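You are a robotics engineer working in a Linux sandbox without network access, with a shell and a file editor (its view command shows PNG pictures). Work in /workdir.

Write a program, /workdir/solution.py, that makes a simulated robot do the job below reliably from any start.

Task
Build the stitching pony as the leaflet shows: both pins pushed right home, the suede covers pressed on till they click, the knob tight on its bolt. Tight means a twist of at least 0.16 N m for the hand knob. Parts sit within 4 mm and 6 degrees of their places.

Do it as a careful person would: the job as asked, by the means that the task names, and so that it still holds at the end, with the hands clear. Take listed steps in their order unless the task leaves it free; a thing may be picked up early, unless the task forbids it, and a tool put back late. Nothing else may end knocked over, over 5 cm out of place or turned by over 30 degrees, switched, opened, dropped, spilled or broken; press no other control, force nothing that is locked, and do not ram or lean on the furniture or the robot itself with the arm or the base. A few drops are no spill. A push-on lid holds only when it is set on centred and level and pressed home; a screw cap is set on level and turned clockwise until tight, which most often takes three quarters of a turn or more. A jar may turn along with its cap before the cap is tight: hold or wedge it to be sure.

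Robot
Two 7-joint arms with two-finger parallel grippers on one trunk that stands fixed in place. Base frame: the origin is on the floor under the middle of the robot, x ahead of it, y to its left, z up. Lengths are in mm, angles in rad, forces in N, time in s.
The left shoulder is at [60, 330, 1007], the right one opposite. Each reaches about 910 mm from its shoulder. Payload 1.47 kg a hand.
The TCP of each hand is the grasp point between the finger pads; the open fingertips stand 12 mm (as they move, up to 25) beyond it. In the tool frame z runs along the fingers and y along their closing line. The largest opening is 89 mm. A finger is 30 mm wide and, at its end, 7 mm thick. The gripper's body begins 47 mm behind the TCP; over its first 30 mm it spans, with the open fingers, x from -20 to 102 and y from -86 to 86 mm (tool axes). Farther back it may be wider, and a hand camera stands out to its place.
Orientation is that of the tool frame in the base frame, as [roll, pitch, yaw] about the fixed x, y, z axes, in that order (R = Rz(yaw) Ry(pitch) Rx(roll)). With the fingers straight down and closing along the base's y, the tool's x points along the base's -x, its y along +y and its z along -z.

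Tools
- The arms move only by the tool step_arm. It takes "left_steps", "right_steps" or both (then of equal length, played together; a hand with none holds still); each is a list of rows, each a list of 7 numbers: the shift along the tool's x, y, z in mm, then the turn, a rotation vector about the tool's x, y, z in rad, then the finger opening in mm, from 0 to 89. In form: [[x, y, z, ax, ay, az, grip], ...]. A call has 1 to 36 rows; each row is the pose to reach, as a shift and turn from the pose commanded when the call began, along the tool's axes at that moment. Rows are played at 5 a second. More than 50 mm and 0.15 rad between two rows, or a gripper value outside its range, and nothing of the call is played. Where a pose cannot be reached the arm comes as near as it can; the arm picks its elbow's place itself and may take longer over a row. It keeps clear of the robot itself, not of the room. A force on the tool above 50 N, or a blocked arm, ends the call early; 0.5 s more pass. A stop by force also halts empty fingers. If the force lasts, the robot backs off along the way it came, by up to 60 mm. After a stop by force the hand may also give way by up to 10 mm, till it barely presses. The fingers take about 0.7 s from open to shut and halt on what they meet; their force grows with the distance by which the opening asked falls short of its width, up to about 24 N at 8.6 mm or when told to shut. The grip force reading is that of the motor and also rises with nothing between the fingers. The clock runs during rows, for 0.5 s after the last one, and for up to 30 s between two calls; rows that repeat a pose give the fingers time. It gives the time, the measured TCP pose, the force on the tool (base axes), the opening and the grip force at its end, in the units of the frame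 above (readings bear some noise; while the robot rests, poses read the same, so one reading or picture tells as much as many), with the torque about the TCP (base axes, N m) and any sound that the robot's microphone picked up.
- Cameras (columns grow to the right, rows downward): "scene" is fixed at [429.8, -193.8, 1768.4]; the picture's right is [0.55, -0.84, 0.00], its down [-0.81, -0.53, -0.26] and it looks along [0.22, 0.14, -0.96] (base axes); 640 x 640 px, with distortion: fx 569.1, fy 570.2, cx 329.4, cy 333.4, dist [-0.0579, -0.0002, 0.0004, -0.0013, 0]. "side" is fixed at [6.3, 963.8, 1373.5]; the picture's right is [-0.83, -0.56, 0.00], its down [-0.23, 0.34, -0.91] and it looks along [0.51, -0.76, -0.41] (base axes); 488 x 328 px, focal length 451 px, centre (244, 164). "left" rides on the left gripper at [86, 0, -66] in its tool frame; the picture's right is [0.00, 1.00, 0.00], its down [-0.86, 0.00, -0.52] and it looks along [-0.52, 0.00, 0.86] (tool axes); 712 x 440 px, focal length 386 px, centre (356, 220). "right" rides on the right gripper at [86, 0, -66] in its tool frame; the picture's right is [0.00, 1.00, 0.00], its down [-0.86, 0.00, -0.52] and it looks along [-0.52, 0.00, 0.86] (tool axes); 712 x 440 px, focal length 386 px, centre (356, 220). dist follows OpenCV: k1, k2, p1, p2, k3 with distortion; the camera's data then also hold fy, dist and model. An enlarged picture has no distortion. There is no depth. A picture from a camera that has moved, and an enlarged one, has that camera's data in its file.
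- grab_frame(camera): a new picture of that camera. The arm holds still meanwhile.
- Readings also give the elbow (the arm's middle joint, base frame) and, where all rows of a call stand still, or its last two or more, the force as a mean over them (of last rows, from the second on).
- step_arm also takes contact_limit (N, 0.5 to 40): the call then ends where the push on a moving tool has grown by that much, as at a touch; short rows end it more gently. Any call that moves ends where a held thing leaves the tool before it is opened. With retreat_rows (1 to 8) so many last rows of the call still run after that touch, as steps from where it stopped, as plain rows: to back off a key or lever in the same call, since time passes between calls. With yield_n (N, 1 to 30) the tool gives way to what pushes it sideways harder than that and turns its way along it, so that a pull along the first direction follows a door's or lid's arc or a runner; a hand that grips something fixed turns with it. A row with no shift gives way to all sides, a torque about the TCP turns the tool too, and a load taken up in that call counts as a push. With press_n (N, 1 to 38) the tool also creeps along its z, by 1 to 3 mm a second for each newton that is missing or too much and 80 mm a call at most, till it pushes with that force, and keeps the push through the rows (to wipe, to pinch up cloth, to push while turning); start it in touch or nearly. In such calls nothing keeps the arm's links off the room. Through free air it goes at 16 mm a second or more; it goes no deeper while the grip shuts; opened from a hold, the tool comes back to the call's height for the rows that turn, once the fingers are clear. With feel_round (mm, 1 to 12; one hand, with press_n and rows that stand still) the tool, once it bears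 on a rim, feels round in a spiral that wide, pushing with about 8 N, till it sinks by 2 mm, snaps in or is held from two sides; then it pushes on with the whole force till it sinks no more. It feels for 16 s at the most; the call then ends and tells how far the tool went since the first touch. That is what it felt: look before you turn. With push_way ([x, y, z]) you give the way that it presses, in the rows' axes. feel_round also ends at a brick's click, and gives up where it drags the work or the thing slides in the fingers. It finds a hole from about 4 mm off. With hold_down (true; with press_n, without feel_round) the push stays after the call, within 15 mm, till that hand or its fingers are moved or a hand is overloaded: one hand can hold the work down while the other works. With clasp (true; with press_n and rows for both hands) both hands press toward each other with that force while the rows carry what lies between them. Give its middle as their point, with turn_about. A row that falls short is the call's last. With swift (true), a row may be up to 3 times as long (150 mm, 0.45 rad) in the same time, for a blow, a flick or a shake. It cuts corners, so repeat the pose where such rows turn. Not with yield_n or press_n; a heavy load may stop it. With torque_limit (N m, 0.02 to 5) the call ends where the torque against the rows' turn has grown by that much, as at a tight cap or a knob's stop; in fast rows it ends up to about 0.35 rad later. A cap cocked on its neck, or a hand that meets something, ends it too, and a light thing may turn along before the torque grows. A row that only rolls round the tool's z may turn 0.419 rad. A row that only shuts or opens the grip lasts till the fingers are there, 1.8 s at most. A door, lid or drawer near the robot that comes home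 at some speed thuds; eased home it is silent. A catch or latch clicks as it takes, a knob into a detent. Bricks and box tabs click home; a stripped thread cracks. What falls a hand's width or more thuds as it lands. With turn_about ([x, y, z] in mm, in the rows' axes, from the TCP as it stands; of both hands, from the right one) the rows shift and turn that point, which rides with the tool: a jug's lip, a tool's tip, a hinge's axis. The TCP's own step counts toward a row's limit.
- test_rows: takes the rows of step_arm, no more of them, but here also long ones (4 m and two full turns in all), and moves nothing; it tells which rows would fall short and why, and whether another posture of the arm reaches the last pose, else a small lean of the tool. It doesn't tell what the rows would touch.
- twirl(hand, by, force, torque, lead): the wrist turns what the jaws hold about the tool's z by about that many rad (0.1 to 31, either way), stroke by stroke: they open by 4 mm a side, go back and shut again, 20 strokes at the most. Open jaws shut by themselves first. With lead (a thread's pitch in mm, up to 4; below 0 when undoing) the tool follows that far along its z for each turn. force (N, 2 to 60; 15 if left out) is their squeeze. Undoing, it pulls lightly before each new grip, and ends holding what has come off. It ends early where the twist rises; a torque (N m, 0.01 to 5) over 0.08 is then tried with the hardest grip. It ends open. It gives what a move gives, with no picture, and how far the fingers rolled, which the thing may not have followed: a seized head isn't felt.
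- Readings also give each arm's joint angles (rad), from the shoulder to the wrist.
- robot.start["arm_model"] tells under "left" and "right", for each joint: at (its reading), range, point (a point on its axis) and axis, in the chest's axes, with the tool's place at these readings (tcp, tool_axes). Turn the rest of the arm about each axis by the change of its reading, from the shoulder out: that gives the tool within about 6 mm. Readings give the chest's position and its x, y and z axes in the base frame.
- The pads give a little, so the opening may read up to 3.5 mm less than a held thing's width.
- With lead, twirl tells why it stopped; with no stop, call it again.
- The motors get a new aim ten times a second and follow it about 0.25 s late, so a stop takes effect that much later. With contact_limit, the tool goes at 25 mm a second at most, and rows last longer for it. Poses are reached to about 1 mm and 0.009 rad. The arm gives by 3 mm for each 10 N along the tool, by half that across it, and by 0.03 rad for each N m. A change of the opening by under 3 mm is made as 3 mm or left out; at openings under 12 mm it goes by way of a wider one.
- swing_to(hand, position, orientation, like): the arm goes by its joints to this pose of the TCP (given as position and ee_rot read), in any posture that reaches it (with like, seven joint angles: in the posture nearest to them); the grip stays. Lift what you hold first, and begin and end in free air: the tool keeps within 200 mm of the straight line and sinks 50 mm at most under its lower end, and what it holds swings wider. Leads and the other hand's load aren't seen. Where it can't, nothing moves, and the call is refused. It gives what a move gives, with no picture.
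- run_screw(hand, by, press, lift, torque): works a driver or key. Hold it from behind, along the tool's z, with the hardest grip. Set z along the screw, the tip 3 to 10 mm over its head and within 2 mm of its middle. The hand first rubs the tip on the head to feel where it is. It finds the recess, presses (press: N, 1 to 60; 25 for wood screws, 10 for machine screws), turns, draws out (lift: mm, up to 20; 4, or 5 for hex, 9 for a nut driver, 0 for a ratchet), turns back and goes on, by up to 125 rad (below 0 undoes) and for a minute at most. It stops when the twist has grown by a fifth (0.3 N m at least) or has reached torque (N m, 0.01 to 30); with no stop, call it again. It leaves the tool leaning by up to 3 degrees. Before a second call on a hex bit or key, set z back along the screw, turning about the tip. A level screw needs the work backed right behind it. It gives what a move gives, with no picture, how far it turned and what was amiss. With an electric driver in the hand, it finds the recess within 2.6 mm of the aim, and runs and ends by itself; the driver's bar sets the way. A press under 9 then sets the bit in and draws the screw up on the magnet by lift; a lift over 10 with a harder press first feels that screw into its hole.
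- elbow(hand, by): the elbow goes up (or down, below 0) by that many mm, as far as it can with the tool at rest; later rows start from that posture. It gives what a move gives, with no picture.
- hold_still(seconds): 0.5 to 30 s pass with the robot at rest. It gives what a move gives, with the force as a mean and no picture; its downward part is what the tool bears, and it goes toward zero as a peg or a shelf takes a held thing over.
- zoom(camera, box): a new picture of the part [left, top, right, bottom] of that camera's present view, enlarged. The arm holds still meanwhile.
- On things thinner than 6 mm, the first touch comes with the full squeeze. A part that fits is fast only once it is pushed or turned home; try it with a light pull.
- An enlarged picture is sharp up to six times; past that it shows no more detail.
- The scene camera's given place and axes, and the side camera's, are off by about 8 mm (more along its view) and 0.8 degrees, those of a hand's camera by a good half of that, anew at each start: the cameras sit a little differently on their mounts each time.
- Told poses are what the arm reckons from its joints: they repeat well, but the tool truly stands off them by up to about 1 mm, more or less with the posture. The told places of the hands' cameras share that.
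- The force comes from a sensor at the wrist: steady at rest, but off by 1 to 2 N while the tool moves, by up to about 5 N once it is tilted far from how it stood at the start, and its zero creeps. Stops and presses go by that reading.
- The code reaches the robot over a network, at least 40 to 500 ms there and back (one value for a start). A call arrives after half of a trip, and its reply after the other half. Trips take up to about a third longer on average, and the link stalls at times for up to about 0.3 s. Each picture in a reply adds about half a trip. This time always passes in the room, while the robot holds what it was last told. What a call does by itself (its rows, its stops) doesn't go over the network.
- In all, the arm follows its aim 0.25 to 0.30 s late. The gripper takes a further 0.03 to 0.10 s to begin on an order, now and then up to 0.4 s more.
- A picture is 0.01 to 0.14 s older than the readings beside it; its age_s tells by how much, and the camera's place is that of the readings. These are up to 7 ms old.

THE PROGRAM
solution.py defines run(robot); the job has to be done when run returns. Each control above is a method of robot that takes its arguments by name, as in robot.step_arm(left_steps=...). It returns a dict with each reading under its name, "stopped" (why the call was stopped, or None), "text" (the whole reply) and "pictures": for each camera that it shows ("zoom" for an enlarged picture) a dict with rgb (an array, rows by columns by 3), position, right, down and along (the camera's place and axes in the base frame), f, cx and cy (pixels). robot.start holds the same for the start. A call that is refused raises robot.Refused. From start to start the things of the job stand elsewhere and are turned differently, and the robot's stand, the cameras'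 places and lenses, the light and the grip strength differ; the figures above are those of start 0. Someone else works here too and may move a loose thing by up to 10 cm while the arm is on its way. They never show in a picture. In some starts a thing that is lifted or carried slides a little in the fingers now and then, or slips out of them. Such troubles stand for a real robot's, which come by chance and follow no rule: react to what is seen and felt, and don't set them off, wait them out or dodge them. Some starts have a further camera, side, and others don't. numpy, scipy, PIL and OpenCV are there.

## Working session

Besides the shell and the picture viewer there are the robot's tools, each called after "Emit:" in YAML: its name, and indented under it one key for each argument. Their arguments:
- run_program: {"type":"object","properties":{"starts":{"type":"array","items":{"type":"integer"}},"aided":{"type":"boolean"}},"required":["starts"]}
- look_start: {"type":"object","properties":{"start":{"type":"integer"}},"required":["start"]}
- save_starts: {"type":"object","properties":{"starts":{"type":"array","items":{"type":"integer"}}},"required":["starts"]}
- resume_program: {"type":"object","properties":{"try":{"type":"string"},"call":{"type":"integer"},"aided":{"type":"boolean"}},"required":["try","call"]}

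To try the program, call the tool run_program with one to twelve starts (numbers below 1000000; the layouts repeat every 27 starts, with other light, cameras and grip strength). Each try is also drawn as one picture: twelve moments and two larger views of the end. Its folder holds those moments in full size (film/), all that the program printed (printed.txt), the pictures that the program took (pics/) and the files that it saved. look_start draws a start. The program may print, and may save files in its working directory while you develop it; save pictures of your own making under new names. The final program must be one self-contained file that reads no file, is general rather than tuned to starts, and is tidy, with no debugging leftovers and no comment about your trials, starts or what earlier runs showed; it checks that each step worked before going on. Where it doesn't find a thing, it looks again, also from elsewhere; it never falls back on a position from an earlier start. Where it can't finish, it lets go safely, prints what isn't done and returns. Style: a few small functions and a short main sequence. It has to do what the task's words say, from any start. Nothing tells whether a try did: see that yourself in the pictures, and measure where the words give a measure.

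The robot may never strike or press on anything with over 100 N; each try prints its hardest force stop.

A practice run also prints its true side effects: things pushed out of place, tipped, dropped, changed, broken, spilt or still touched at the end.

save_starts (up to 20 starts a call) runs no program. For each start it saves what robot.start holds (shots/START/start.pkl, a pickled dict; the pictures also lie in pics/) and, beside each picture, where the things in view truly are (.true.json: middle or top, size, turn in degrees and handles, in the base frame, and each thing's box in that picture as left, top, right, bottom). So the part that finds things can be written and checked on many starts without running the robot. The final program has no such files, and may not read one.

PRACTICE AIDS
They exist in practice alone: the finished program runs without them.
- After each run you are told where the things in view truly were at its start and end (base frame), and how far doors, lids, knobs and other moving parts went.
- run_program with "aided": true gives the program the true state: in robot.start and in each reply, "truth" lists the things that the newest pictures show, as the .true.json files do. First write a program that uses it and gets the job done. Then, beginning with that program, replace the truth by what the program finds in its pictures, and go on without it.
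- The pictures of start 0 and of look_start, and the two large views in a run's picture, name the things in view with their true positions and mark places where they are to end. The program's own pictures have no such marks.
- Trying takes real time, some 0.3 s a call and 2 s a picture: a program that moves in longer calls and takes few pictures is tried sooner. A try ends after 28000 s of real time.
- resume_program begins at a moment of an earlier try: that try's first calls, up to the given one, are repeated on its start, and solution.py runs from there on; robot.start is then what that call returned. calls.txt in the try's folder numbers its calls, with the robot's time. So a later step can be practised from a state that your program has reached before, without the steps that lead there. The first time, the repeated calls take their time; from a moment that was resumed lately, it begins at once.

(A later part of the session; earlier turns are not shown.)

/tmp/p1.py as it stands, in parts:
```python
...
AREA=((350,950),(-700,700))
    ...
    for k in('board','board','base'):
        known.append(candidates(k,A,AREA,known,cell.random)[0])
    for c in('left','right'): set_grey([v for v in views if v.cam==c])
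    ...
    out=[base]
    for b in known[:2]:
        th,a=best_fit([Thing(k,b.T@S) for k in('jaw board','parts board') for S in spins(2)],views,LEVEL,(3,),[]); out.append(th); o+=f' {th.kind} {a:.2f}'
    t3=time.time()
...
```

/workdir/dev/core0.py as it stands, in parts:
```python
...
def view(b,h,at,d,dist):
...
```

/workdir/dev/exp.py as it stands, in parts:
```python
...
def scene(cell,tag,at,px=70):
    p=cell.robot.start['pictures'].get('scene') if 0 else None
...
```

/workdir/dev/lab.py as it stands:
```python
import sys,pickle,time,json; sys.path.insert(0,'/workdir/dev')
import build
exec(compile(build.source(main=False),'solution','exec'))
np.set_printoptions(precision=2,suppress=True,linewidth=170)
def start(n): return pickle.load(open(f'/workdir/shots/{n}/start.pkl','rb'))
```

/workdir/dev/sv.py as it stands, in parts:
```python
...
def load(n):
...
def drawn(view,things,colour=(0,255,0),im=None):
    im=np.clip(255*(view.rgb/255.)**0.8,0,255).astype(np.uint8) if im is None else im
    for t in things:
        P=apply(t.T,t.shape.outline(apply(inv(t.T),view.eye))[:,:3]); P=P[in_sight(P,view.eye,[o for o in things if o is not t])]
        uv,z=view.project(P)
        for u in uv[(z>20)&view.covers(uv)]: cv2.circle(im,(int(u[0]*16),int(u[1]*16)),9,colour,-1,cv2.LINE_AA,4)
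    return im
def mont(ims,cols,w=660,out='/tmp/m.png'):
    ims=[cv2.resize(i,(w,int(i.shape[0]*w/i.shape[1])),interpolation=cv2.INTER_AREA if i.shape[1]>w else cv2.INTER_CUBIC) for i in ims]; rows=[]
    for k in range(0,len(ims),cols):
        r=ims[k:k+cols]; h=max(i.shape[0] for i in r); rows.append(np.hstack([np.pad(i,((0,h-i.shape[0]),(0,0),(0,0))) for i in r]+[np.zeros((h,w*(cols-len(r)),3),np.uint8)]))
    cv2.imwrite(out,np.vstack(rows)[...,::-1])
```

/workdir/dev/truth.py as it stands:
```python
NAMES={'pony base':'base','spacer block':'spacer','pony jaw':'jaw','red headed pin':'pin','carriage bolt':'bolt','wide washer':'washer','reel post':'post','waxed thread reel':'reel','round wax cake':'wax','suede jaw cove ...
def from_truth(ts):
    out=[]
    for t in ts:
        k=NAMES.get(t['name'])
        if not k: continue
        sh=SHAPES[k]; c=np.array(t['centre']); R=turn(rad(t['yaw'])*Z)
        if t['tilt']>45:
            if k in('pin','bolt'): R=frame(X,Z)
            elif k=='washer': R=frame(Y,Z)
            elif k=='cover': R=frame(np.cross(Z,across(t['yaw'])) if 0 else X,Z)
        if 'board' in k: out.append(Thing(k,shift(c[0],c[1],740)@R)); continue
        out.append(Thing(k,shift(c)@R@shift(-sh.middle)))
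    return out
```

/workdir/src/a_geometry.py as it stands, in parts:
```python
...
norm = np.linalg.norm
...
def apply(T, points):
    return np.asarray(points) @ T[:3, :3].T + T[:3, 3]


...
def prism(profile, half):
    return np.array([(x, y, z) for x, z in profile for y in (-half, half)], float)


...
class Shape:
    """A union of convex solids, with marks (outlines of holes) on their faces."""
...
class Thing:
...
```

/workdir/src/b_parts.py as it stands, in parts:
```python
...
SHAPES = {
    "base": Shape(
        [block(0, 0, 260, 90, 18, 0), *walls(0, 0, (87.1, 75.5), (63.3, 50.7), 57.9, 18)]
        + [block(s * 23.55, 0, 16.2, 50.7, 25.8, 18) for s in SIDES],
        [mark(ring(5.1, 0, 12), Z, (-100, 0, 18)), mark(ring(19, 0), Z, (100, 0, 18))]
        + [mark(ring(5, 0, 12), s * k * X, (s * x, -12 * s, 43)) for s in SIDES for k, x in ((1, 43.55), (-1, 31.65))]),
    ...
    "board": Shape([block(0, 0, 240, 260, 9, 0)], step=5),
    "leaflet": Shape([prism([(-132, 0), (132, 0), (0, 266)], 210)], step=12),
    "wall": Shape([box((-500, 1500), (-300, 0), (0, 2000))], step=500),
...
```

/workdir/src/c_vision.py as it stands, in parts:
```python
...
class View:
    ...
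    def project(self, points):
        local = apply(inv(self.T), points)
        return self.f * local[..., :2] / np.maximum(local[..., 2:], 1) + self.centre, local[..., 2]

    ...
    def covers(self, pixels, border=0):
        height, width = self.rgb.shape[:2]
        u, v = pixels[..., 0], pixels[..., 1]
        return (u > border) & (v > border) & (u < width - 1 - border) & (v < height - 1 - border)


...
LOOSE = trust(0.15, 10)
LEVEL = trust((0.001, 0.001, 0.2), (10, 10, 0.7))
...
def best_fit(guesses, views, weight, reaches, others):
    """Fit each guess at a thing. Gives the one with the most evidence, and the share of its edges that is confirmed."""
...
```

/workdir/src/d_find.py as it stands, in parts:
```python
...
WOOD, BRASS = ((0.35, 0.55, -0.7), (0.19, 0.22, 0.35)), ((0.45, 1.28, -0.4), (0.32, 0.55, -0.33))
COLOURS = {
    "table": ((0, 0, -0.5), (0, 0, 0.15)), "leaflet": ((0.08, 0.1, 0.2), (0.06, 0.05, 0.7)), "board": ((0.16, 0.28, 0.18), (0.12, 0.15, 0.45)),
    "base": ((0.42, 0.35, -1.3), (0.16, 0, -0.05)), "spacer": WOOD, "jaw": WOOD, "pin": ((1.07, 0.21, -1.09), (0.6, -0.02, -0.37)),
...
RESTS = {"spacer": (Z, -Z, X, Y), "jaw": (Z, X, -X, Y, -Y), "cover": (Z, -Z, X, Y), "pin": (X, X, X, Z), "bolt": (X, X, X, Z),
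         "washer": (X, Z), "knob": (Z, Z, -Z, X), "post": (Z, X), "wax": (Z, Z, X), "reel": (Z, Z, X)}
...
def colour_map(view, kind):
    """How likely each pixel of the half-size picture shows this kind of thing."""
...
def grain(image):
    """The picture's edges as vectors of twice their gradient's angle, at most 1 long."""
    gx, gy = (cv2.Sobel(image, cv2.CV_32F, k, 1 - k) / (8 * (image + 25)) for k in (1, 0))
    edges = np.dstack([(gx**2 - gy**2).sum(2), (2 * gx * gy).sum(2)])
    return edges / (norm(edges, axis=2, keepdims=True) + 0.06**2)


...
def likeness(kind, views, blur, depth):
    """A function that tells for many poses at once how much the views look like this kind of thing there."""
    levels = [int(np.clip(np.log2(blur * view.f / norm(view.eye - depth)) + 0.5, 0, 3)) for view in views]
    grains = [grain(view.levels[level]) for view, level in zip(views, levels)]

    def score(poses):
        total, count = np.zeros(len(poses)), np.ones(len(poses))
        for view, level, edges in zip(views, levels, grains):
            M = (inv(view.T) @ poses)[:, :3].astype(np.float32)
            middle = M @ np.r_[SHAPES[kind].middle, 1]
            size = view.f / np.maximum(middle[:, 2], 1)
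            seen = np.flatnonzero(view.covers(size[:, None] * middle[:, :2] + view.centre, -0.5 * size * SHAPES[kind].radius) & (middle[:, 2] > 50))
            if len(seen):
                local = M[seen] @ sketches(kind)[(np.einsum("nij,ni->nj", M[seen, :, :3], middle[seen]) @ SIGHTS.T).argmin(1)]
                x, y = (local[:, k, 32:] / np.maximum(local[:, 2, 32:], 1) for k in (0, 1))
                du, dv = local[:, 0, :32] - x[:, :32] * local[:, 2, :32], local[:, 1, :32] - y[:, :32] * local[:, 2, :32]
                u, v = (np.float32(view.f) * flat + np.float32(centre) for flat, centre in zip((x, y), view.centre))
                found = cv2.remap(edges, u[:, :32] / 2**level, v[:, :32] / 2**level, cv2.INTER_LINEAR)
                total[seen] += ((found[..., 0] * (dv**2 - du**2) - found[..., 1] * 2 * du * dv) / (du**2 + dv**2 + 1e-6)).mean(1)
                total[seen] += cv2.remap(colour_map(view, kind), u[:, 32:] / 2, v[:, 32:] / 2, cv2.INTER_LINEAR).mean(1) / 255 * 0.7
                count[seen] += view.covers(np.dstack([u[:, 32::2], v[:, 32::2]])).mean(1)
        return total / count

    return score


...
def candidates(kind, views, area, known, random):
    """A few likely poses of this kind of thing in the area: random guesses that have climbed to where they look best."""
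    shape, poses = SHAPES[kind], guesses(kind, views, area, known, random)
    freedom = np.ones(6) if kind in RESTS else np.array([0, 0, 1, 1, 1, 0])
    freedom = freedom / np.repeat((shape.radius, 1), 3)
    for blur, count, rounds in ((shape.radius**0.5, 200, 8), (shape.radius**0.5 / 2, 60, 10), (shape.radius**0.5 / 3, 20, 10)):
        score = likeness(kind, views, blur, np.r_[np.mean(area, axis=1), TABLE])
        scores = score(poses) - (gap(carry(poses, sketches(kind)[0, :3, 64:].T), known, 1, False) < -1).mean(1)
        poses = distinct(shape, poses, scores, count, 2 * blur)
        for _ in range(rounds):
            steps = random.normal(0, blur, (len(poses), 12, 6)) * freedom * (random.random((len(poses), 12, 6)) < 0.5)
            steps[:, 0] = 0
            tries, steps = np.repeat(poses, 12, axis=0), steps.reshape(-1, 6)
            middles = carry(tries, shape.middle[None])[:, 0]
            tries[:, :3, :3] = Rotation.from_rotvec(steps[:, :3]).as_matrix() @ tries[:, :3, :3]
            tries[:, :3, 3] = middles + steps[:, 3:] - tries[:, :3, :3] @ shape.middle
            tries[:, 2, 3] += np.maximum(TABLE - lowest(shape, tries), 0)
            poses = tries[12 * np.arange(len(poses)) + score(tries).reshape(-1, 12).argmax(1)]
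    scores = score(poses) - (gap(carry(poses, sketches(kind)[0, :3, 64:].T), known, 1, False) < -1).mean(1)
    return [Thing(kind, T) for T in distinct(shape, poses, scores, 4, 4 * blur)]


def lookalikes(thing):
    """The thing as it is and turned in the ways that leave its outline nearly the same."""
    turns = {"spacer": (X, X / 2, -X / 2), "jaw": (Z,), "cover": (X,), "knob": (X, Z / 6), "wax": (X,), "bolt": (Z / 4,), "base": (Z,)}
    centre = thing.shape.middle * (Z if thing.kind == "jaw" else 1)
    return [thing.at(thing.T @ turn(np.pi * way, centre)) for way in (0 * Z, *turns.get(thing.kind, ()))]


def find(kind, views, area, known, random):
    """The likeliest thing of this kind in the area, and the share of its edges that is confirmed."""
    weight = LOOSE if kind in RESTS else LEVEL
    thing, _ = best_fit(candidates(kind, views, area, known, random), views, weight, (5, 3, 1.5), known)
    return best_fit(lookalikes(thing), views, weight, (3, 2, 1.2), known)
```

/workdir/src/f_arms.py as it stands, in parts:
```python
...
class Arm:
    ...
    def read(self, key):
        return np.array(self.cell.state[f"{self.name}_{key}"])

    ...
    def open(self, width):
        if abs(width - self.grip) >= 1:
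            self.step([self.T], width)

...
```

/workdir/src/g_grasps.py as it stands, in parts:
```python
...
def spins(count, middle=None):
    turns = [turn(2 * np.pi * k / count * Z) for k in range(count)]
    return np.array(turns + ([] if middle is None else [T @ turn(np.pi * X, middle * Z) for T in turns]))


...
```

View /tmp/m.png

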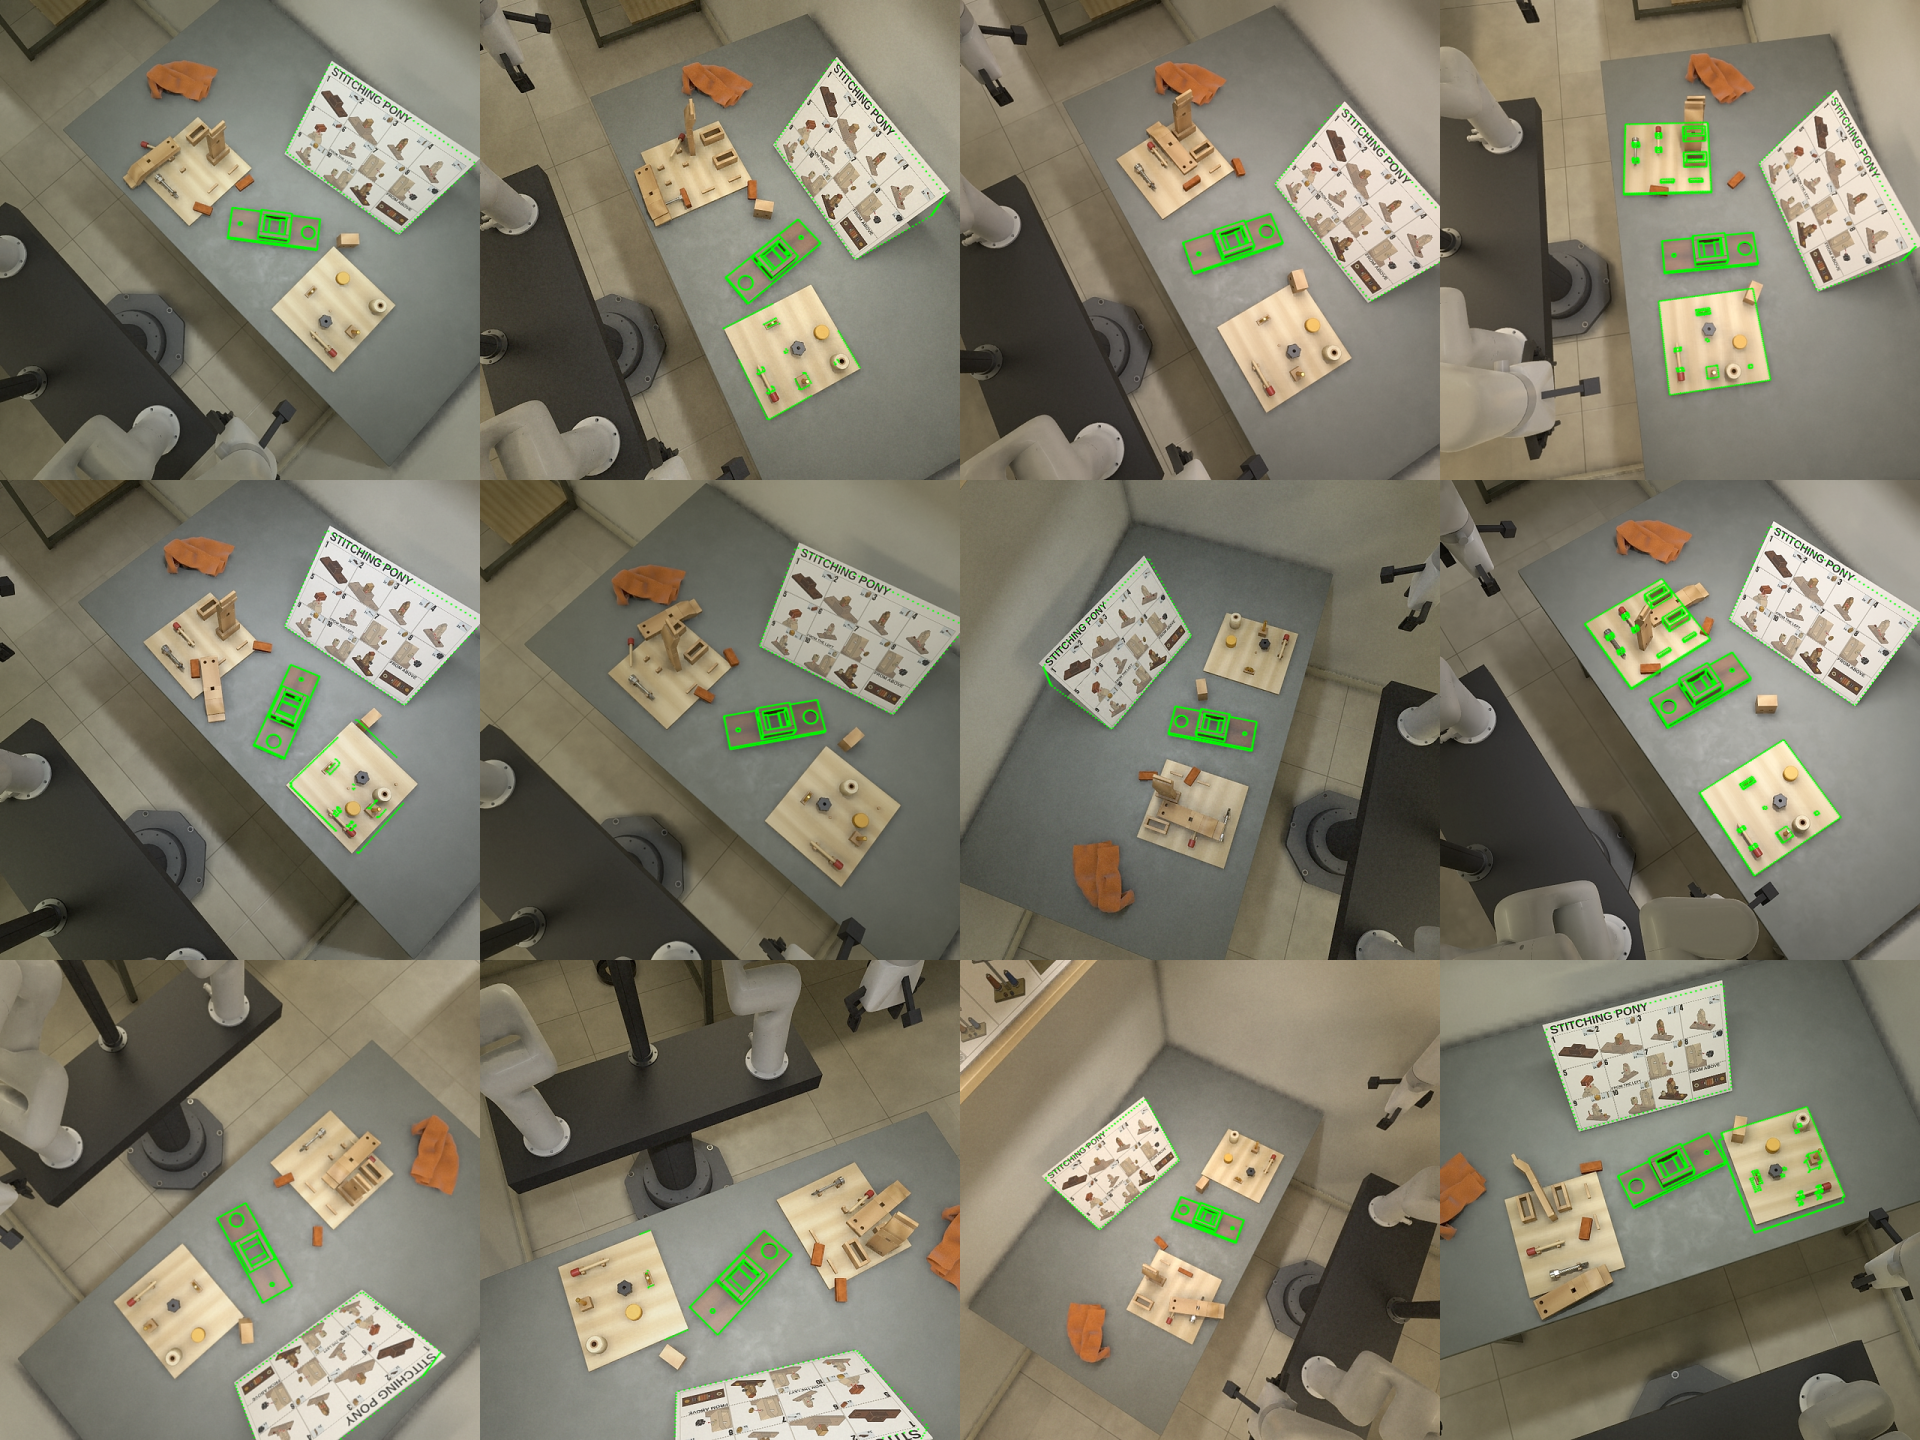

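```bash
cd /workdir && cat > /tmp/p2.py <<'E'
exec(open('/workdir/dev/sv.py').read())
D=[]
for n in (7,9,12,16,18,11):
    cell,views,truth=load(n); d=pickle.load(open(f'/tmp/st{n}.pkl','rb')); cell.scene.T=d['lens'][2][0]
    D.append(([v for v in views if v.tag=='all'],d['things'][-1][1]))
res=[]
for hd in (120,130,140,150):
  for h in (266,274,282,290):
    for w in (205,210,215):
        sh=Shape([prism([(-hd,0),(hd,0),(0,h)],w)],step=12)
        res.append((np.mean([best_fit([Thing('leaflet',T,sh)],V,LEVEL,(15,8,4,2),[])[1] for V,T in D]),hd,h,w))
print(sorted(res)[::-1][:8])
E
python3 /tmp/p2.py
```

```text
[(np.float64(0.6924727623358127), 140, 266, 210), (np.float64(0.6639145398833112), 140, 274, 210), (np.float64(0.6498003905217232), 120, 290, 205), (np.float64(0.6434961473814619), 150, 266, 210), (np.float64(0.643212349195571), 140, 266, 205), (np.float64(0.6406909675274745), 130, 290, 205), (np.float64(0.6379769853757723), 130, 290, 210), (np.float64(0.6241823642144356), 120, 290, 210)]
```

```bash
cd /workdir && python3 - <<'E'
s=open('src/b_parts.py').read()
s=s.replace('prism([(-132, 0), (132, 0), (0, 266)], 210)','prism([(-141, 0), (141, 0), (0, 268)], 210)')
open('src/b_parts.py','w').write(s)
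s=open('src/d_find.py').read()
s=s.replace("known, 1, False) < -1","known, 1, False) < -0.3")
s=s.replace('''"base": (Z,)}''','''"base": (Z,),
             "board": (Z / 2,)}''')
s=s.replace('''    weight = LOOSE if kind in RESTS else LEVEL
    thing, _ = best_fit(candidates(kind, views, area, known, random), views, weight, (5, 3, 1.5), known)
    return best_fit(lookalikes(thing), views, weight, (3, 2, 1.2), known)
''','''    weight, reaches = LOOSE if kind in RESTS else LEVEL, np.array([1, 0.6, 0.35, 0.2]) * SHAPES[kind].radius ** 0.5
    thing, _ = best_fit(candidates(kind, views, area, known, random), views, weight, reaches[1:], known)
    return best_fit(lookalikes(thing), views, weight, reaches, known)
''')
open('src/d_find.py','w').write(s)
s=open('/tmp/p1.py').read()
s=s.replace("candidates(k,A,AREA,known,cell.random)[0]","find(k,A,AREA,known,cell.random)[0]")
open('/tmp/p1.py','w').write(s)
E
python3 /tmp/p1.py 6 7 8 9 10 11 12 13 14 15 16 18
```

```text
6 base 0.86 jaw board 0.66 parts board 0.74 | 0.88 0.9 0.2 | 0.68 1.4 0.1 | 0.77  leaflet 0.65 [1042.8  -203.91  874.7 ] [1.  1.2 1.1 0.9 2.3]
7 base 0.77 parts board 0.74 jaw board 0.64 | 0.84 2.1 0.3 | 0.78 2.2 0.1 | 0.70 1.1 0.1 leaflet 0.69 [984.22  11.3  874.44] [0.8 1.2 1.  0.9 2.3]
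8 base 0.85 parts board 0.72 jaw board 0.69 | 0.91 0.6 0.4 | 0.77 1.3 0.2 | 0.74 0.9 0.3 leaflet 0.71 [ 968.35 -145.09  874.5 ] [0.9 1.2 1.  1.  2.1]
9 base 0.84 jaw board 0.68 parts board 0.72 | 0.90 0.6 0.2 | 0.74 1.1 0.2 | 0.76 1.6 0.0 leaflet 0.58 [1011.23  -66.2   874.05] [0.8 1.1 1.  0.8 1.8]
10 base 0.82 parts board 0.81 jaw board 0.63 | 0.86 0.6 0.3 | 0.83  | 0.67 1.2 0.3 leaflet 0.66 [1065.72   -8.47  874.69] [0.8 1.2 1.  0.9 2.2]
11 base 0.78 parts board 0.71 jaw board 0.67 | 0.87 1.5 0.6 | 0.78 2.2 0.0 | 0.72 2.1 0.5 leaflet 0.64 [1009.86 -123.58  874.4 ] [0.9 1.3 1.1 0.8 2.1]
12 base 0.84 parts board 0.74 jaw board 0.65 | 0.89 1.7 0.0 | 0.77 1.9 0.1 | 0.69 1.8 0.0 leaflet 0.62 [1037.93 -255.56  874.98] [0.8 1.1 0.9 0.9 2.2]
13 base 0.80 jaw board 0.69 parts board 0.71 | 0.86 1.6 0.1 | 0.73 1.4 0.1 | 0.77 2.5 0.0 leaflet 0.70 [992.18  31.23 874.57] [0.8 1.3 1.1 0.9 2. ]
14 base 0.74 parts board 0.66 parts board 0.36 | 0.79 1.4 0.3 | 0.71 2.2 0.0 | 0.39 589.7 89.0 leaflet 0.60 [1045.41 -214.04  874.77] [0.8 1.2 1.1 0.8 2.1]
15 base 0.76 parts board 0.61 jaw board 0.58 | 0.83 3.2 0.1 | 0.69 1.5 0.3 | 0.67 3.1 0.6 leaflet 0.66 [981.73 -44.13 874.76] [0.9 1.3 1.  0.9 2. ]
16 base 0.84 parts board 0.76 jaw board 0.62 | 0.87 1.2 0.4 | 0.80  | 0.64 1.6 0.1 leaflet 0.66 [1067.21   29.41  875.21] [0.8 1.2 1.  1.  2.3]
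18 base 0.73 parts board 0.34 parts board 0.63 | 0.74 0.9 0.3 | 0.32 585.2 0.1 | 0.66 1.7 0.1 leaflet 0.62 [1022.87 -182.43  874.68] [0.9 1.2 1.1 0.8 2.4]
```

```bash
cd /workdir && python3 - <<'E'
s=open('/tmp/p1.py').read()
s=s.replace('''    for b in known[:2]:
        th,a=best_fit([Thing(k,b.T@S) for k in('jaw board','parts board') for S in spins(2)],views,LEVEL,(3,),[]); out.append(th);''','''    bs=known[:2]
    for k in('parts board','jaw board'):
        th,a=best_fit([Thing(k,b.T@S) for b in bs for S in spins(4)],views[::2],LEVEL,(14,8,4),[]); bs=[b for b in bs if norm(b.middle-th.middle)>100]; out.append(th);''')
open('/tmp/p1.py','w').write(s)
E
python3 /tmp/p1.py 6 7 8 9 10 11 12 13 14 15 16 18
cat > /tmp/p3.py <<'E'
exec(open('/workdir/dev/sv.py').read())
def staged(n):
    cell,views,truth=load(n); d=pickle.load(open(f'/tmp/st{n}.pkl','rb'))
    for l,(T,g) in zip([cell.left.lens,cell.right.lens,cell.scene],d['lens']): l.T,l.grey=T,g
    return cell,[v for v in views if v.tag!='all'],truth,[Thing(k,T) for k,T in d['things']]
ORDER=['jaw','jaw','spacer','cover','cover','knob','wax','reel','post','washer','pin','pin','bolt']
if __name__=='__main__':
  ims=[]
  for n in map(int,sys.argv[1:]):
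    cell,views,truth,known=staged(n); t=time.time(); o=f'{n}'
    pts=np.vstack([apply(b.T,b.shape.corners) for b in known[:3]]); area=np.c_[pts.min(0)-(40,30,0),pts.max(0)+(140,30,0)][:2]
    for k in ORDER:
        th,a=find(k,views,area,known,cell.random); known.append(th)
        e=min([norm(th.middle-x['centre']) for x in truth if NAMES.get(x['name'])==k]+[999])
        o+=f' {k} {a:.2f} {e:.0f}'+('!!' if e>5 else '')
    print(o,round(time.time()-t,1),flush=True)
    pickle.dump([(x.kind,x.T) for x in known],open(f'/tmp/fd{n}.pkl','wb'))
E
python3 /tmp/p3.py 6 7 8 9 10 11 > /tmp/o1 & python3 /tmp/p3.py 12 13 14 15 16 18 > /tmp/o2; wait; cat /tmp/o1 /tmp/o2
```

```text
6 base 0.86 parts board 0.75 jaw board 0.67 | 0.88 0.9 0.2 | 0.77  | 0.68 1.3 0.1 leaflet 0.64 [1042.8  -203.91  874.73] [1.1 1.3 1.7 1.  2.3]
7 base 0.77 parts board 0.79 jaw board 0.68 | 0.84 2.1 0.3 | 0.78 2.4 0.1 | 0.70 1.2 0.2 leaflet 0.69 [984.21  11.31 874.42] [0.9 1.3 1.7 0.9 2.3]
8 base 0.85 parts board 0.74 jaw board 0.71 | 0.91 0.6 0.4 | 0.77 1.3 0.2 | 0.74 0.8 0.3 leaflet 0.71 [ 968.36 -145.08  874.5 ] [0.9 1.2 1.5 0.9 2.1]
9 base 0.84 parts board 0.76 jaw board 0.71 | 0.90 0.6 0.2 | 0.76 1.6 0.0 | 0.74 1.1 0.2 leaflet 0.58 [1011.23  -66.21  874.04] [0.8 1.1 1.5 0.8 1.9]
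10 base 0.82 parts board 0.83 jaw board 0.65 | 0.86 0.6 0.3 | 0.83  | 0.67 1.2 0.3 leaflet 0.66 [1065.72   -8.45  874.69] [0.8 1.1 1.4 0.8 2. ]
11 base 0.78 parts board 0.74 jaw board 0.70 | 0.87 1.5 0.6 | 0.77 2.2 0.0 | 0.72 2.4 0.5 leaflet 0.63 [1009.89 -123.56  874.35] [0.9 1.2 1.5 0.9 2.1]
12 base 0.84 parts board 0.76 jaw board 0.68 | 0.89 1.7 0.0 | 0.77 1.9 0.1 | 0.69 1.8 0.0 leaflet 0.62 [1037.96 -255.57  874.97] [0.9 1.4 1.8 1.  2.2]
13 base 0.80 parts board 0.70 jaw board 0.72 | 0.86 1.5 0.1 | 0.77 2.5 0.0 | 0.73 1.5 0.1 leaflet 0.70 [992.19  31.26 874.58] [0.8 1.2 1.7 0.9 1.9]
14 base 0.74 parts board 0.68 jaw board 0.66 | 0.79 1.6 0.3 | 0.70 2.2 0.1 | 0.67 1.4 0.0 leaflet 0.65 [1045.3  -214.23  874.82] [0.9 1.1 1.4 1.  2.3]
15 base 0.76 parts board 0.65 jaw board 0.63 | 0.83 3.2 0.0 | 0.71 2.2 0.4 | 0.67 3.3 0.6 leaflet 0.64 [981.77 -44.   874.79] [0.9 1.4 1.9 1.1 2.2]
16 base 0.84 parts board 0.76 jaw board 0.64 | 0.87 1.2 0.4 | 0.80  | 0.64 1.7 0.1 leaflet 0.66 [1067.21   29.44  875.21] [0.9 1.3 1.9 1.4 2.7]
18 base 0.73 parts board 0.64 jaw board 0.28 | 0.75 0.9 0.3 | 0.66 1.6 0.1 | 0.27 69.3 0.3 leaflet 0.61 [1022.87 -182.36  874.64] [0.9 1.3 1.8 1.  2.4]
6 jaw 0.84 1 jaw 0.82 1 spacer 0.84 1 cover 0.79 1 cover 0.88 1 knob 0.77 1 wax 0.87 1 reel 0.78 1 post 0.82 1 washer 0.81 1 pin 0.76 1 pin 0.87 3 bolt 0.52 407!! 40.5
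7 jaw 0.71 2 jaw 0.72 1 spacer 0.83 1 cover 0.78 1 cover 0.83 1 knob 0.79 1 wax 0.84 2 reel 0.76 2 post 0.81 1 washer 0.79 2 pin 0.78 3 pin 0.62 0 bolt 0.44 507!! 32.0
8 jaw 0.83 1 jaw 0.86 1 spacer 0.91 1 cover 0.76 1 cover 0.92 1 knob 0.80 1 wax 0.87 0 reel 0.79 1 post 0.86 1 washer 0.82 1 pin 0.82 1 pin 0.81 1 bolt 0.81 2 36.0
9 jaw 0.77 1 jaw 0.85 1 spacer 0.89 1 cover 0.86 1 cover 0.89 1 knob 0.82 1 wax 0.84 1 reel 0.79 1 post 0.86 0 washer 0.81 1 pin 0.82 1 pin 0.82 1 bolt 0.77 1 30.9
10 jaw 0.82 1 jaw 0.85 1 spacer 0.87 1 cover 0.78 2 cover 0.90 0 knob 0.80 1 wax 0.85 1 reel 0.79 2 post 0.86 1 washer 0.80 2 pin 0.79 1 pin 0.79 2 bolt 0.78 2 32.9
11 jaw 0.79 1 jaw 0.79 2 spacer 0.81 2 cover 0.85 1 cover 0.75 2 knob 0.78 2 wax 0.79 1 reel 0.75 1 post 0.76 1 washer 0.82 1 pin 0.79 1 pin 0.75 2 bolt 0.76 3 29.9
12 jaw 0.79 1 jaw 0.78 2 spacer 0.85 2 cover 0.87 2 cover 0.84 2 knob 0.77 1 wax 0.84 1 reel 0.79 1 post 0.81 1 washer 0.80 2 pin 0.80 1 pin 0.82 2 bolt 0.44 605!! 41.4
13 jaw 0.86 1 jaw 0.80 1 spacer 0.90 1 cover 0.85 1 cover 0.79 2 knob 0.75 1 wax 0.79 1 reel 0.75 0 post 0.74 2 washer 0.76 1 pin 0.69 4 pin 0.79 1 bolt 0.76 2 35.8
14 jaw 0.79 2 jaw 0.74 1 spacer 0.80 2 cover 0.75 2 cover 0.77 2 knob 0.78 2 wax 0.81 2 reel 0.70 2 post 0.72 2 washer 0.76 2 pin 0.68 3 pin 0.56 52!! bolt 0.73 2 33.9
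15 jaw 0.72 2 jaw 0.73 4 spacer 0.73 3 cover 0.72 4 cover 0.78 4 knob 0.75 2 wax 0.72 3 reel 0.72 3 post 0.80 2 washer 0.72 2 pin 0.74 2 pin 0.75 2 bolt 0.71 4 31.9
16 jaw 0.76 0 jaw 0.82 1 spacer 0.88 1 cover 0.87 1 cover 0.89 1 knob 0.80 1 wax 0.83 1 reel 0.76 1 post 0.83 1 washer 0.81 2 pin 0.68 4 pin 0.84 4 bolt 0.42 496!! 38.2
18 jaw 0.64 3 jaw 0.63 3 spacer 0.68 1 cover 0.64 1 cover 0.74 1 knob 0.78 2 wax 0.68 2 reel 0.70 1 post 0.75 1 washer 0.77 1 pin 0.72 1 pin 0.63 2 bolt 0.47 515!! 26.1
```

```bash
cd /workdir && python3 - <<'E'
s=open('src/d_find.py').read()
s=s.replace('''    grains = [grain(view.levels[level]) for view, level in zip(views, levels)]
''','''    grains = [grain(view.levels[level]) for view, level in zip(views, levels)]
    maps = [colour_map(view, kind) / np.float32(255) for view in views]
    maps = [m - 0.8 * cv2.blur(m, (int(SHAPES[kind].radius * view.f / norm(view.eye - depth)),) * 2) for m, view in zip(maps, views)]
''').replace("for view, level, edges in zip(views, levels, grains):","for view, level, edges, colour in zip(views, levels, grains, maps):")
s=s.replace("cv2.remap(colour_map(view, kind), u[:, 32:] / 2, v[:, 32:] / 2, cv2.INTER_LINEAR).mean(1) / 255 * 0.7","cv2.remap(colour, u[:, 32:] / 2, v[:, 32:] / 2, cv2.INTER_LINEAR).mean(1)")
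s=s.replace('''"board": ((0.16, 0.28, 0.18), (0.12, 0.15, 0.45)),''','''"board": PALE, "jaw board": PALE, "parts board": PALE,''').replace('COLOURS = {','PALE = ((0.16, 0.28, 0.18), (0.12, 0.15, 0.45))\nCOLOURS = {')
s=s.replace('''"board": (Z / 2,)}''','''"board": (Z / 2,), "jaw board": (Z / 2, Z, -Z / 2), "parts board": (Z / 2, Z, -Z / 2)}''')
open('src/d_find.py','w').write(s)
s=open('/tmp/p1.py').read()
s=s.replace("th,a=best_fit([Thing(k,b.T@S) for b in bs for S in spins(4)],views[::2],LEVEL,(14,8,4),[]); bs=[b for b in bs if norm(b.middle-th.middle)>100];","th,a=find(k,views[::2],AREA,out,cell.random);")
open('/tmp/p1.py','w').write(s)
E
python3 /tmp/p1.py 6 7 8 9 10 11 > /tmp/o1 & python3 /tmp/p1.py 12 13 14 15 16 18 > /tmp/o2; wait; cat /tmp/o1 /tmp/o2
python3 /tmp/p3.py 6 7 8 9 10 11 > /tmp/o1 & python3 /tmp/p3.py 12 13 14 15 16 18 > /tmp/o2; wait; cat /tmp/o1 /tmp/o2
```

```text
6 base 0.86 parts board 0.50 jaw board 0.39 | 0.88 0.9 0.2 | 0.52  | 0.41 580.0 0.1 leaflet 0.66 [1042.75 -203.95  874.67] [1.6 2.8 6.7 3.1 3.4]
7 base 0.77 parts board 0.79 jaw board 0.68 | 0.84 2.1 0.3 | 0.78 2.3 0.1 | 0.70 1.2 0.1 leaflet 0.69 [984.23  11.29 874.44] [1.8 3.9 6.5 3.6 3. ]
8 base 0.84 parts board 0.71 jaw board 0.71 | 0.90 0.6 0.5 | 0.77 1.4 0.3 | 0.73 0.8 0.3 leaflet 0.68 [ 968.38 -144.94  874.6 ] [1.3 2.9 5.6 1.2 2.7]
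9 base 0.84 parts board 0.76 jaw board 0.70 | 0.90 0.6 0.2 | 0.76 1.6 0.0 | 0.74 1.1 0.2 leaflet 0.58 [1011.23  -66.21  874.04] [1.2 6.4 3.9 1.7 2.5]
10 base 0.82 parts board 0.83 jaw board 0.33 | 0.86 0.6 0.3 | 0.83  | 0.33 11.5 5.1 leaflet 0.65 [1065.75   -8.05  874.69] [0.9 4.3 3.2 2.3 2.6]
11 base 0.79 parts board 0.74 jaw board 0.70 | 0.87 1.5 0.6 | 0.78 2.1 0.0 | 0.72 2.3 0.5 leaflet 0.64 [1009.88 -123.55  874.38] [1.4 1.4 5.5 1.3 2.7]
12 base 0.84 parts board 0.75 jaw board 0.68 | 0.89 1.7 0.0 | 0.77 1.8 0.1 | 0.69 1.8 0.0 leaflet 0.62 [1037.97 -255.58  874.99] [1.5 3.2 6.4 3.1 3.6]
13 base 0.80 parts board 0.70 jaw board 0.72 | 0.86 1.6 0.1 | 0.77 2.4 0.0 | 0.74 1.5 0.1 leaflet 0.70 [992.17  31.23 874.6 ] [1.7 3.7 6.6 3.9 2.7]
14 base 0.74 parts board 0.51 jaw board 0.36 | 0.79 1.5 0.3 | 0.52 579.7 1.0 | 0.38 578.6 1.1 leaflet 0.63 [1045.43 -214.27  874.77] [1.3 3.6 5.7 1.6 1.9]
15 base 0.76 parts board 0.64 jaw board 0.64 | 0.83 3.2 0.0 | 0.71 2.1 0.4 | 0.67 3.2 0.6 leaflet 0.64 [981.76 -43.98 874.8 ] [1.1 6.8 5.2 1.1 1.5]
16 base 0.84 parts board 0.76 jaw board 0.64 | 0.87 1.2 0.4 | 0.80  | 0.64 1.6 0.1 leaflet 0.66 [1067.2    29.45  875.22] [1.2 4.1 4.2 1.2 2.4]
18 base 0.73 parts board 0.65 jaw board 0.64 | 0.81 1.1 0.3 | 0.70 1.3 0.1 | 0.69 1.4 0.0 leaflet 0.70 [1023.12 -183.13  874.56] [1.3 2.9 5.5 1.4 2.4]
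6 jaw 0.74 1 jaw 0.80 1 spacer 0.84 1 cover 0.79 1 cover 0.88 1 knob 0.77 1 wax 0.87 1 reel 0.78 1 post 0.73 1 washer 0.80 1 pin 0.77 2 pin 0.85 2 bolt 0.71 5!! 42.5
7 jaw 0.71 2 jaw 0.72 1 spacer 0.83 1 cover 0.79 1 cover 0.83 1 knob 0.79 1 wax 0.84 2 reel 0.75 2 post 0.82 1 washer 0.80 2 pin 0.78 3 pin 0.64 2 bolt 0.51 503!! 38.1
8 jaw 0.82 1 jaw 0.84 1 spacer 0.91 1 cover 0.75 1 cover 0.91 1 knob 0.81 1 wax 0.87 1 reel 0.79 1 post 0.85 1 washer 0.80 1 pin 0.82 0 pin 0.80 2 bolt 0.80 2 26.4
9 jaw 0.77 1 jaw 0.54 8!! spacer 0.89 1 cover 0.86 1 cover 0.88 1 knob 0.82 0 wax 0.85 1 reel 0.79 1 post 0.86 0 washer 0.79 1 pin 0.82 1 pin 0.82 1 bolt 0.77 1 37.0
10 jaw 0.80 1 jaw 0.81 1 spacer 0.87 1 cover 0.77 1 cover 0.87 0 knob 0.80 1 wax 0.86 1 reel 0.80 2 post 0.86 1 washer 0.81 2 pin 0.80 1 pin 0.78 2 bolt 0.77 2 36.2
11 jaw 0.79 1 jaw 0.80 2 spacer 0.81 2 cover 0.85 1 cover 0.75 2 knob 0.78 2 wax 0.79 1 reel 0.75 1 post 0.77 1 washer 0.82 1 pin 0.79 1 pin 0.74 1 bolt 0.75 3 36.5
12 jaw 0.79 1 jaw 0.78 2 spacer 0.85 2 cover 0.87 2 cover 0.84 2 knob 0.77 1 wax 0.84 1 reel 0.79 1 post 0.82 1 washer 0.80 2 pin 0.71 7!! pin 0.77 10!! bolt 0.47 3 42.8
13 jaw 0.86 1 jaw 0.80 1 spacer 0.90 1 cover 0.79 2 cover 0.84 1 knob 0.76 1 wax 0.79 1 reel 0.75 0 post 0.74 2 washer 0.78 1 pin 0.75 0 pin 0.78 3 bolt 0.76 2 45.5
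14 jaw 0.73 1 jaw 0.69 2 spacer 0.80 2 cover 0.75 2 cover 0.77 2 knob 0.78 2 wax 0.82 2 reel 0.71 2 post 0.64 2 washer 0.76 2 pin 0.67 3 pin 0.53 47!! bolt 0.71 2 35.0
15 jaw 0.73 2 jaw 0.72 3 spacer 0.73 3 cover 0.79 4 cover 0.72 4 knob 0.75 2 wax 0.72 3 reel 0.72 3 post 0.79 2 washer 0.72 2 pin 0.74 2 pin 0.75 2 bolt 0.71 2 40.8
16 jaw 0.76 0 jaw 0.82 1 spacer 0.88 1 cover 0.88 1 cover 0.89 1 knob 0.80 1 wax 0.83 1 reel 0.76 1 post 0.73 7!! washer 0.82 2 pin 0.76 1 pin 0.84 4 bolt 0.55 495!! 41.6
18 jaw 0.74 2 jaw 0.67 2 spacer 0.74 1 cover 0.76 2 cover 0.81 1 knob 0.80 2 wax 0.73 2 reel 0.77 1 post 0.81 1 washer 0.80 1 pin 0.74 1 pin 0.69 1 bolt 0.68 3 28.7
```

```bash
cd /workdir && python3 -m cProfile -s tottime /tmp/p3.py 7 | head -40
```

```text
7 jaw 0.71 2 jaw 0.72 1 spacer 0.83 1 cover 0.79 1 cover 0.83 1 knob 0.79 1 wax 0.84 2 reel 0.75 2 post 0.82 1 washer 0.80 2 pin 0.78 3 pin 0.64 2 bolt 0.51 503!! 25.4
         4833184 function calls (4818191 primitive calls) in 26.196 seconds

   Ordered by: internal time

   ncalls  tottime  percall  cumtime  percall filename:lineno(function)
      416    4.420    0.011    8.847    0.021 solution:567(score)
   317784    4.096    0.000    4.096    0.000 {method 'reduce' of 'numpy.ufunc' objects}
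    11373    3.468    0.000    4.151    0.000 solution:160(hides)
    18600    2.398    0.000    2.398    0.000 {remap}
       65    1.173    0.018    1.936    0.030 solution:215(gap)
    15354    0.669    0.000    0.669    0.000 solution:576(<genexpr>)
   116836    0.500    0.000    0.517    0.000 solution:44(apply)
     2723    0.455    0.000    1.764    0.001 solution:390(edge_offsets)
       13    0.432    0.033    2.714    0.209 solution:588(guesses)
      780    0.416    0.001    0.734    0.001 solution:525(colour_map)
    23087    0.362    0.000    0.494    0.000 _index_tricks_impl.py:344(__getitem__)
     5133    0.353    0.000    0.353    0.000 {built-in method numpy._core._multiarray_umath.c_einsum}
    19096    0.320    0.000    0.320    0.000 solution:373(covers)
     2775    0.317    0.000    4.704    0.002 solution:379(in_sight)
    71814    0.315    0.000    1.462    0.000 _linalg.py:2623(norm)
      414    0.312    0.001    0.448    0.001 solution:156(distance)
    10605    0.294    0.000    0.570    0.000 solution:365(project)
     5120    0.260    0.000    0.260    0.000 {method 'argmin' of 'numpy.ndarray' objects}
      585    0.203    0.000    2.280    0.004 solution:539(grain)
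    15354    0.200    0.000    0.200    0.000 solution:578(<genexpr>)
     4740    0.193    0.000    8.275    0.002 solution:408(match_edges)
     3767    0.184    0.000    1.383    0.000 solution:172(outline)
    10892    0.176    0.000    0.874    0.000 solution:397(<genexpr>)
       13    0.171    0.013   16.572    1.275 solution:631(candidates)
       52    0.160    0.003    0.533    0.010 solution:618(distinct)
    23803    0.158    0.000    0.802    0.000 _methods.py:117(_mean)
     1170    0.157    0.000    0.157    0.000 {Sobel}
     1755    0.142    0.000    0.298    0.000 solution:541(<genexpr>)
     5703    0.135    0.000    0.166    0.000 _shape_base_impl.py:676(dstack)
    27712    0.130    0.000    0.288    0.000 solution:40(inv)
       73    0.124    0.002    6.938    0.095 solution:440(fit)
    48073    0.117    0.000    0.117    0.000 _methods.py:98(_clip)
      598    0.109    0.000    0.109    0.000 {blur}
    24358    0.101    0.000    0.101    0.000 {method 'astype' of 'numpy.ndarray' objects}
```

```bash
cd /workdir && cat > /tmp/p4.py <<'E'
import sys; a=sys.argv[1:]; __name__='x'; exec(open('/tmp/p3.py').read())
ims=[]
def crop(v,im,p,mm=90):
    uv,z=v.project(p); h=int(mm*v.f/z); im=np.pad(im,((400,400),(400,400),(0,0))); u,w=(uv+400).astype(int); return im[w-h:w+h,u-h:u+h]
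for s in a:
    n,kind=s.split(':'); n=int(n)
    cell,views,truth,known=staged(n); th=[Thing(k,T) for k,T in pickle.load(open(f'/tmp/fd{n}.pkl','rb'))]
    pts=[t.middle for t in th if t.kind==kind][-1:]+[np.array(x['centre']) for x in truth if NAMES.get(x['name'])==kind][:1]
    for p,c in zip(pts,(2,4)):
        vs=sorted([v for v in views if v.covers(v.project(p)[0],30)],key=lambda v:norm(v.eye-p)/v.f)[:c]
        ims+=[crop(v,drawn(v,[t for t in th if t.kind==kind]),p) for v in vs]
mont(ims,6,320)
E
python3 /tmp/p4.py 7:bolt 16:bolt 12:bolt 14:pin
```

```text
(no output)
```

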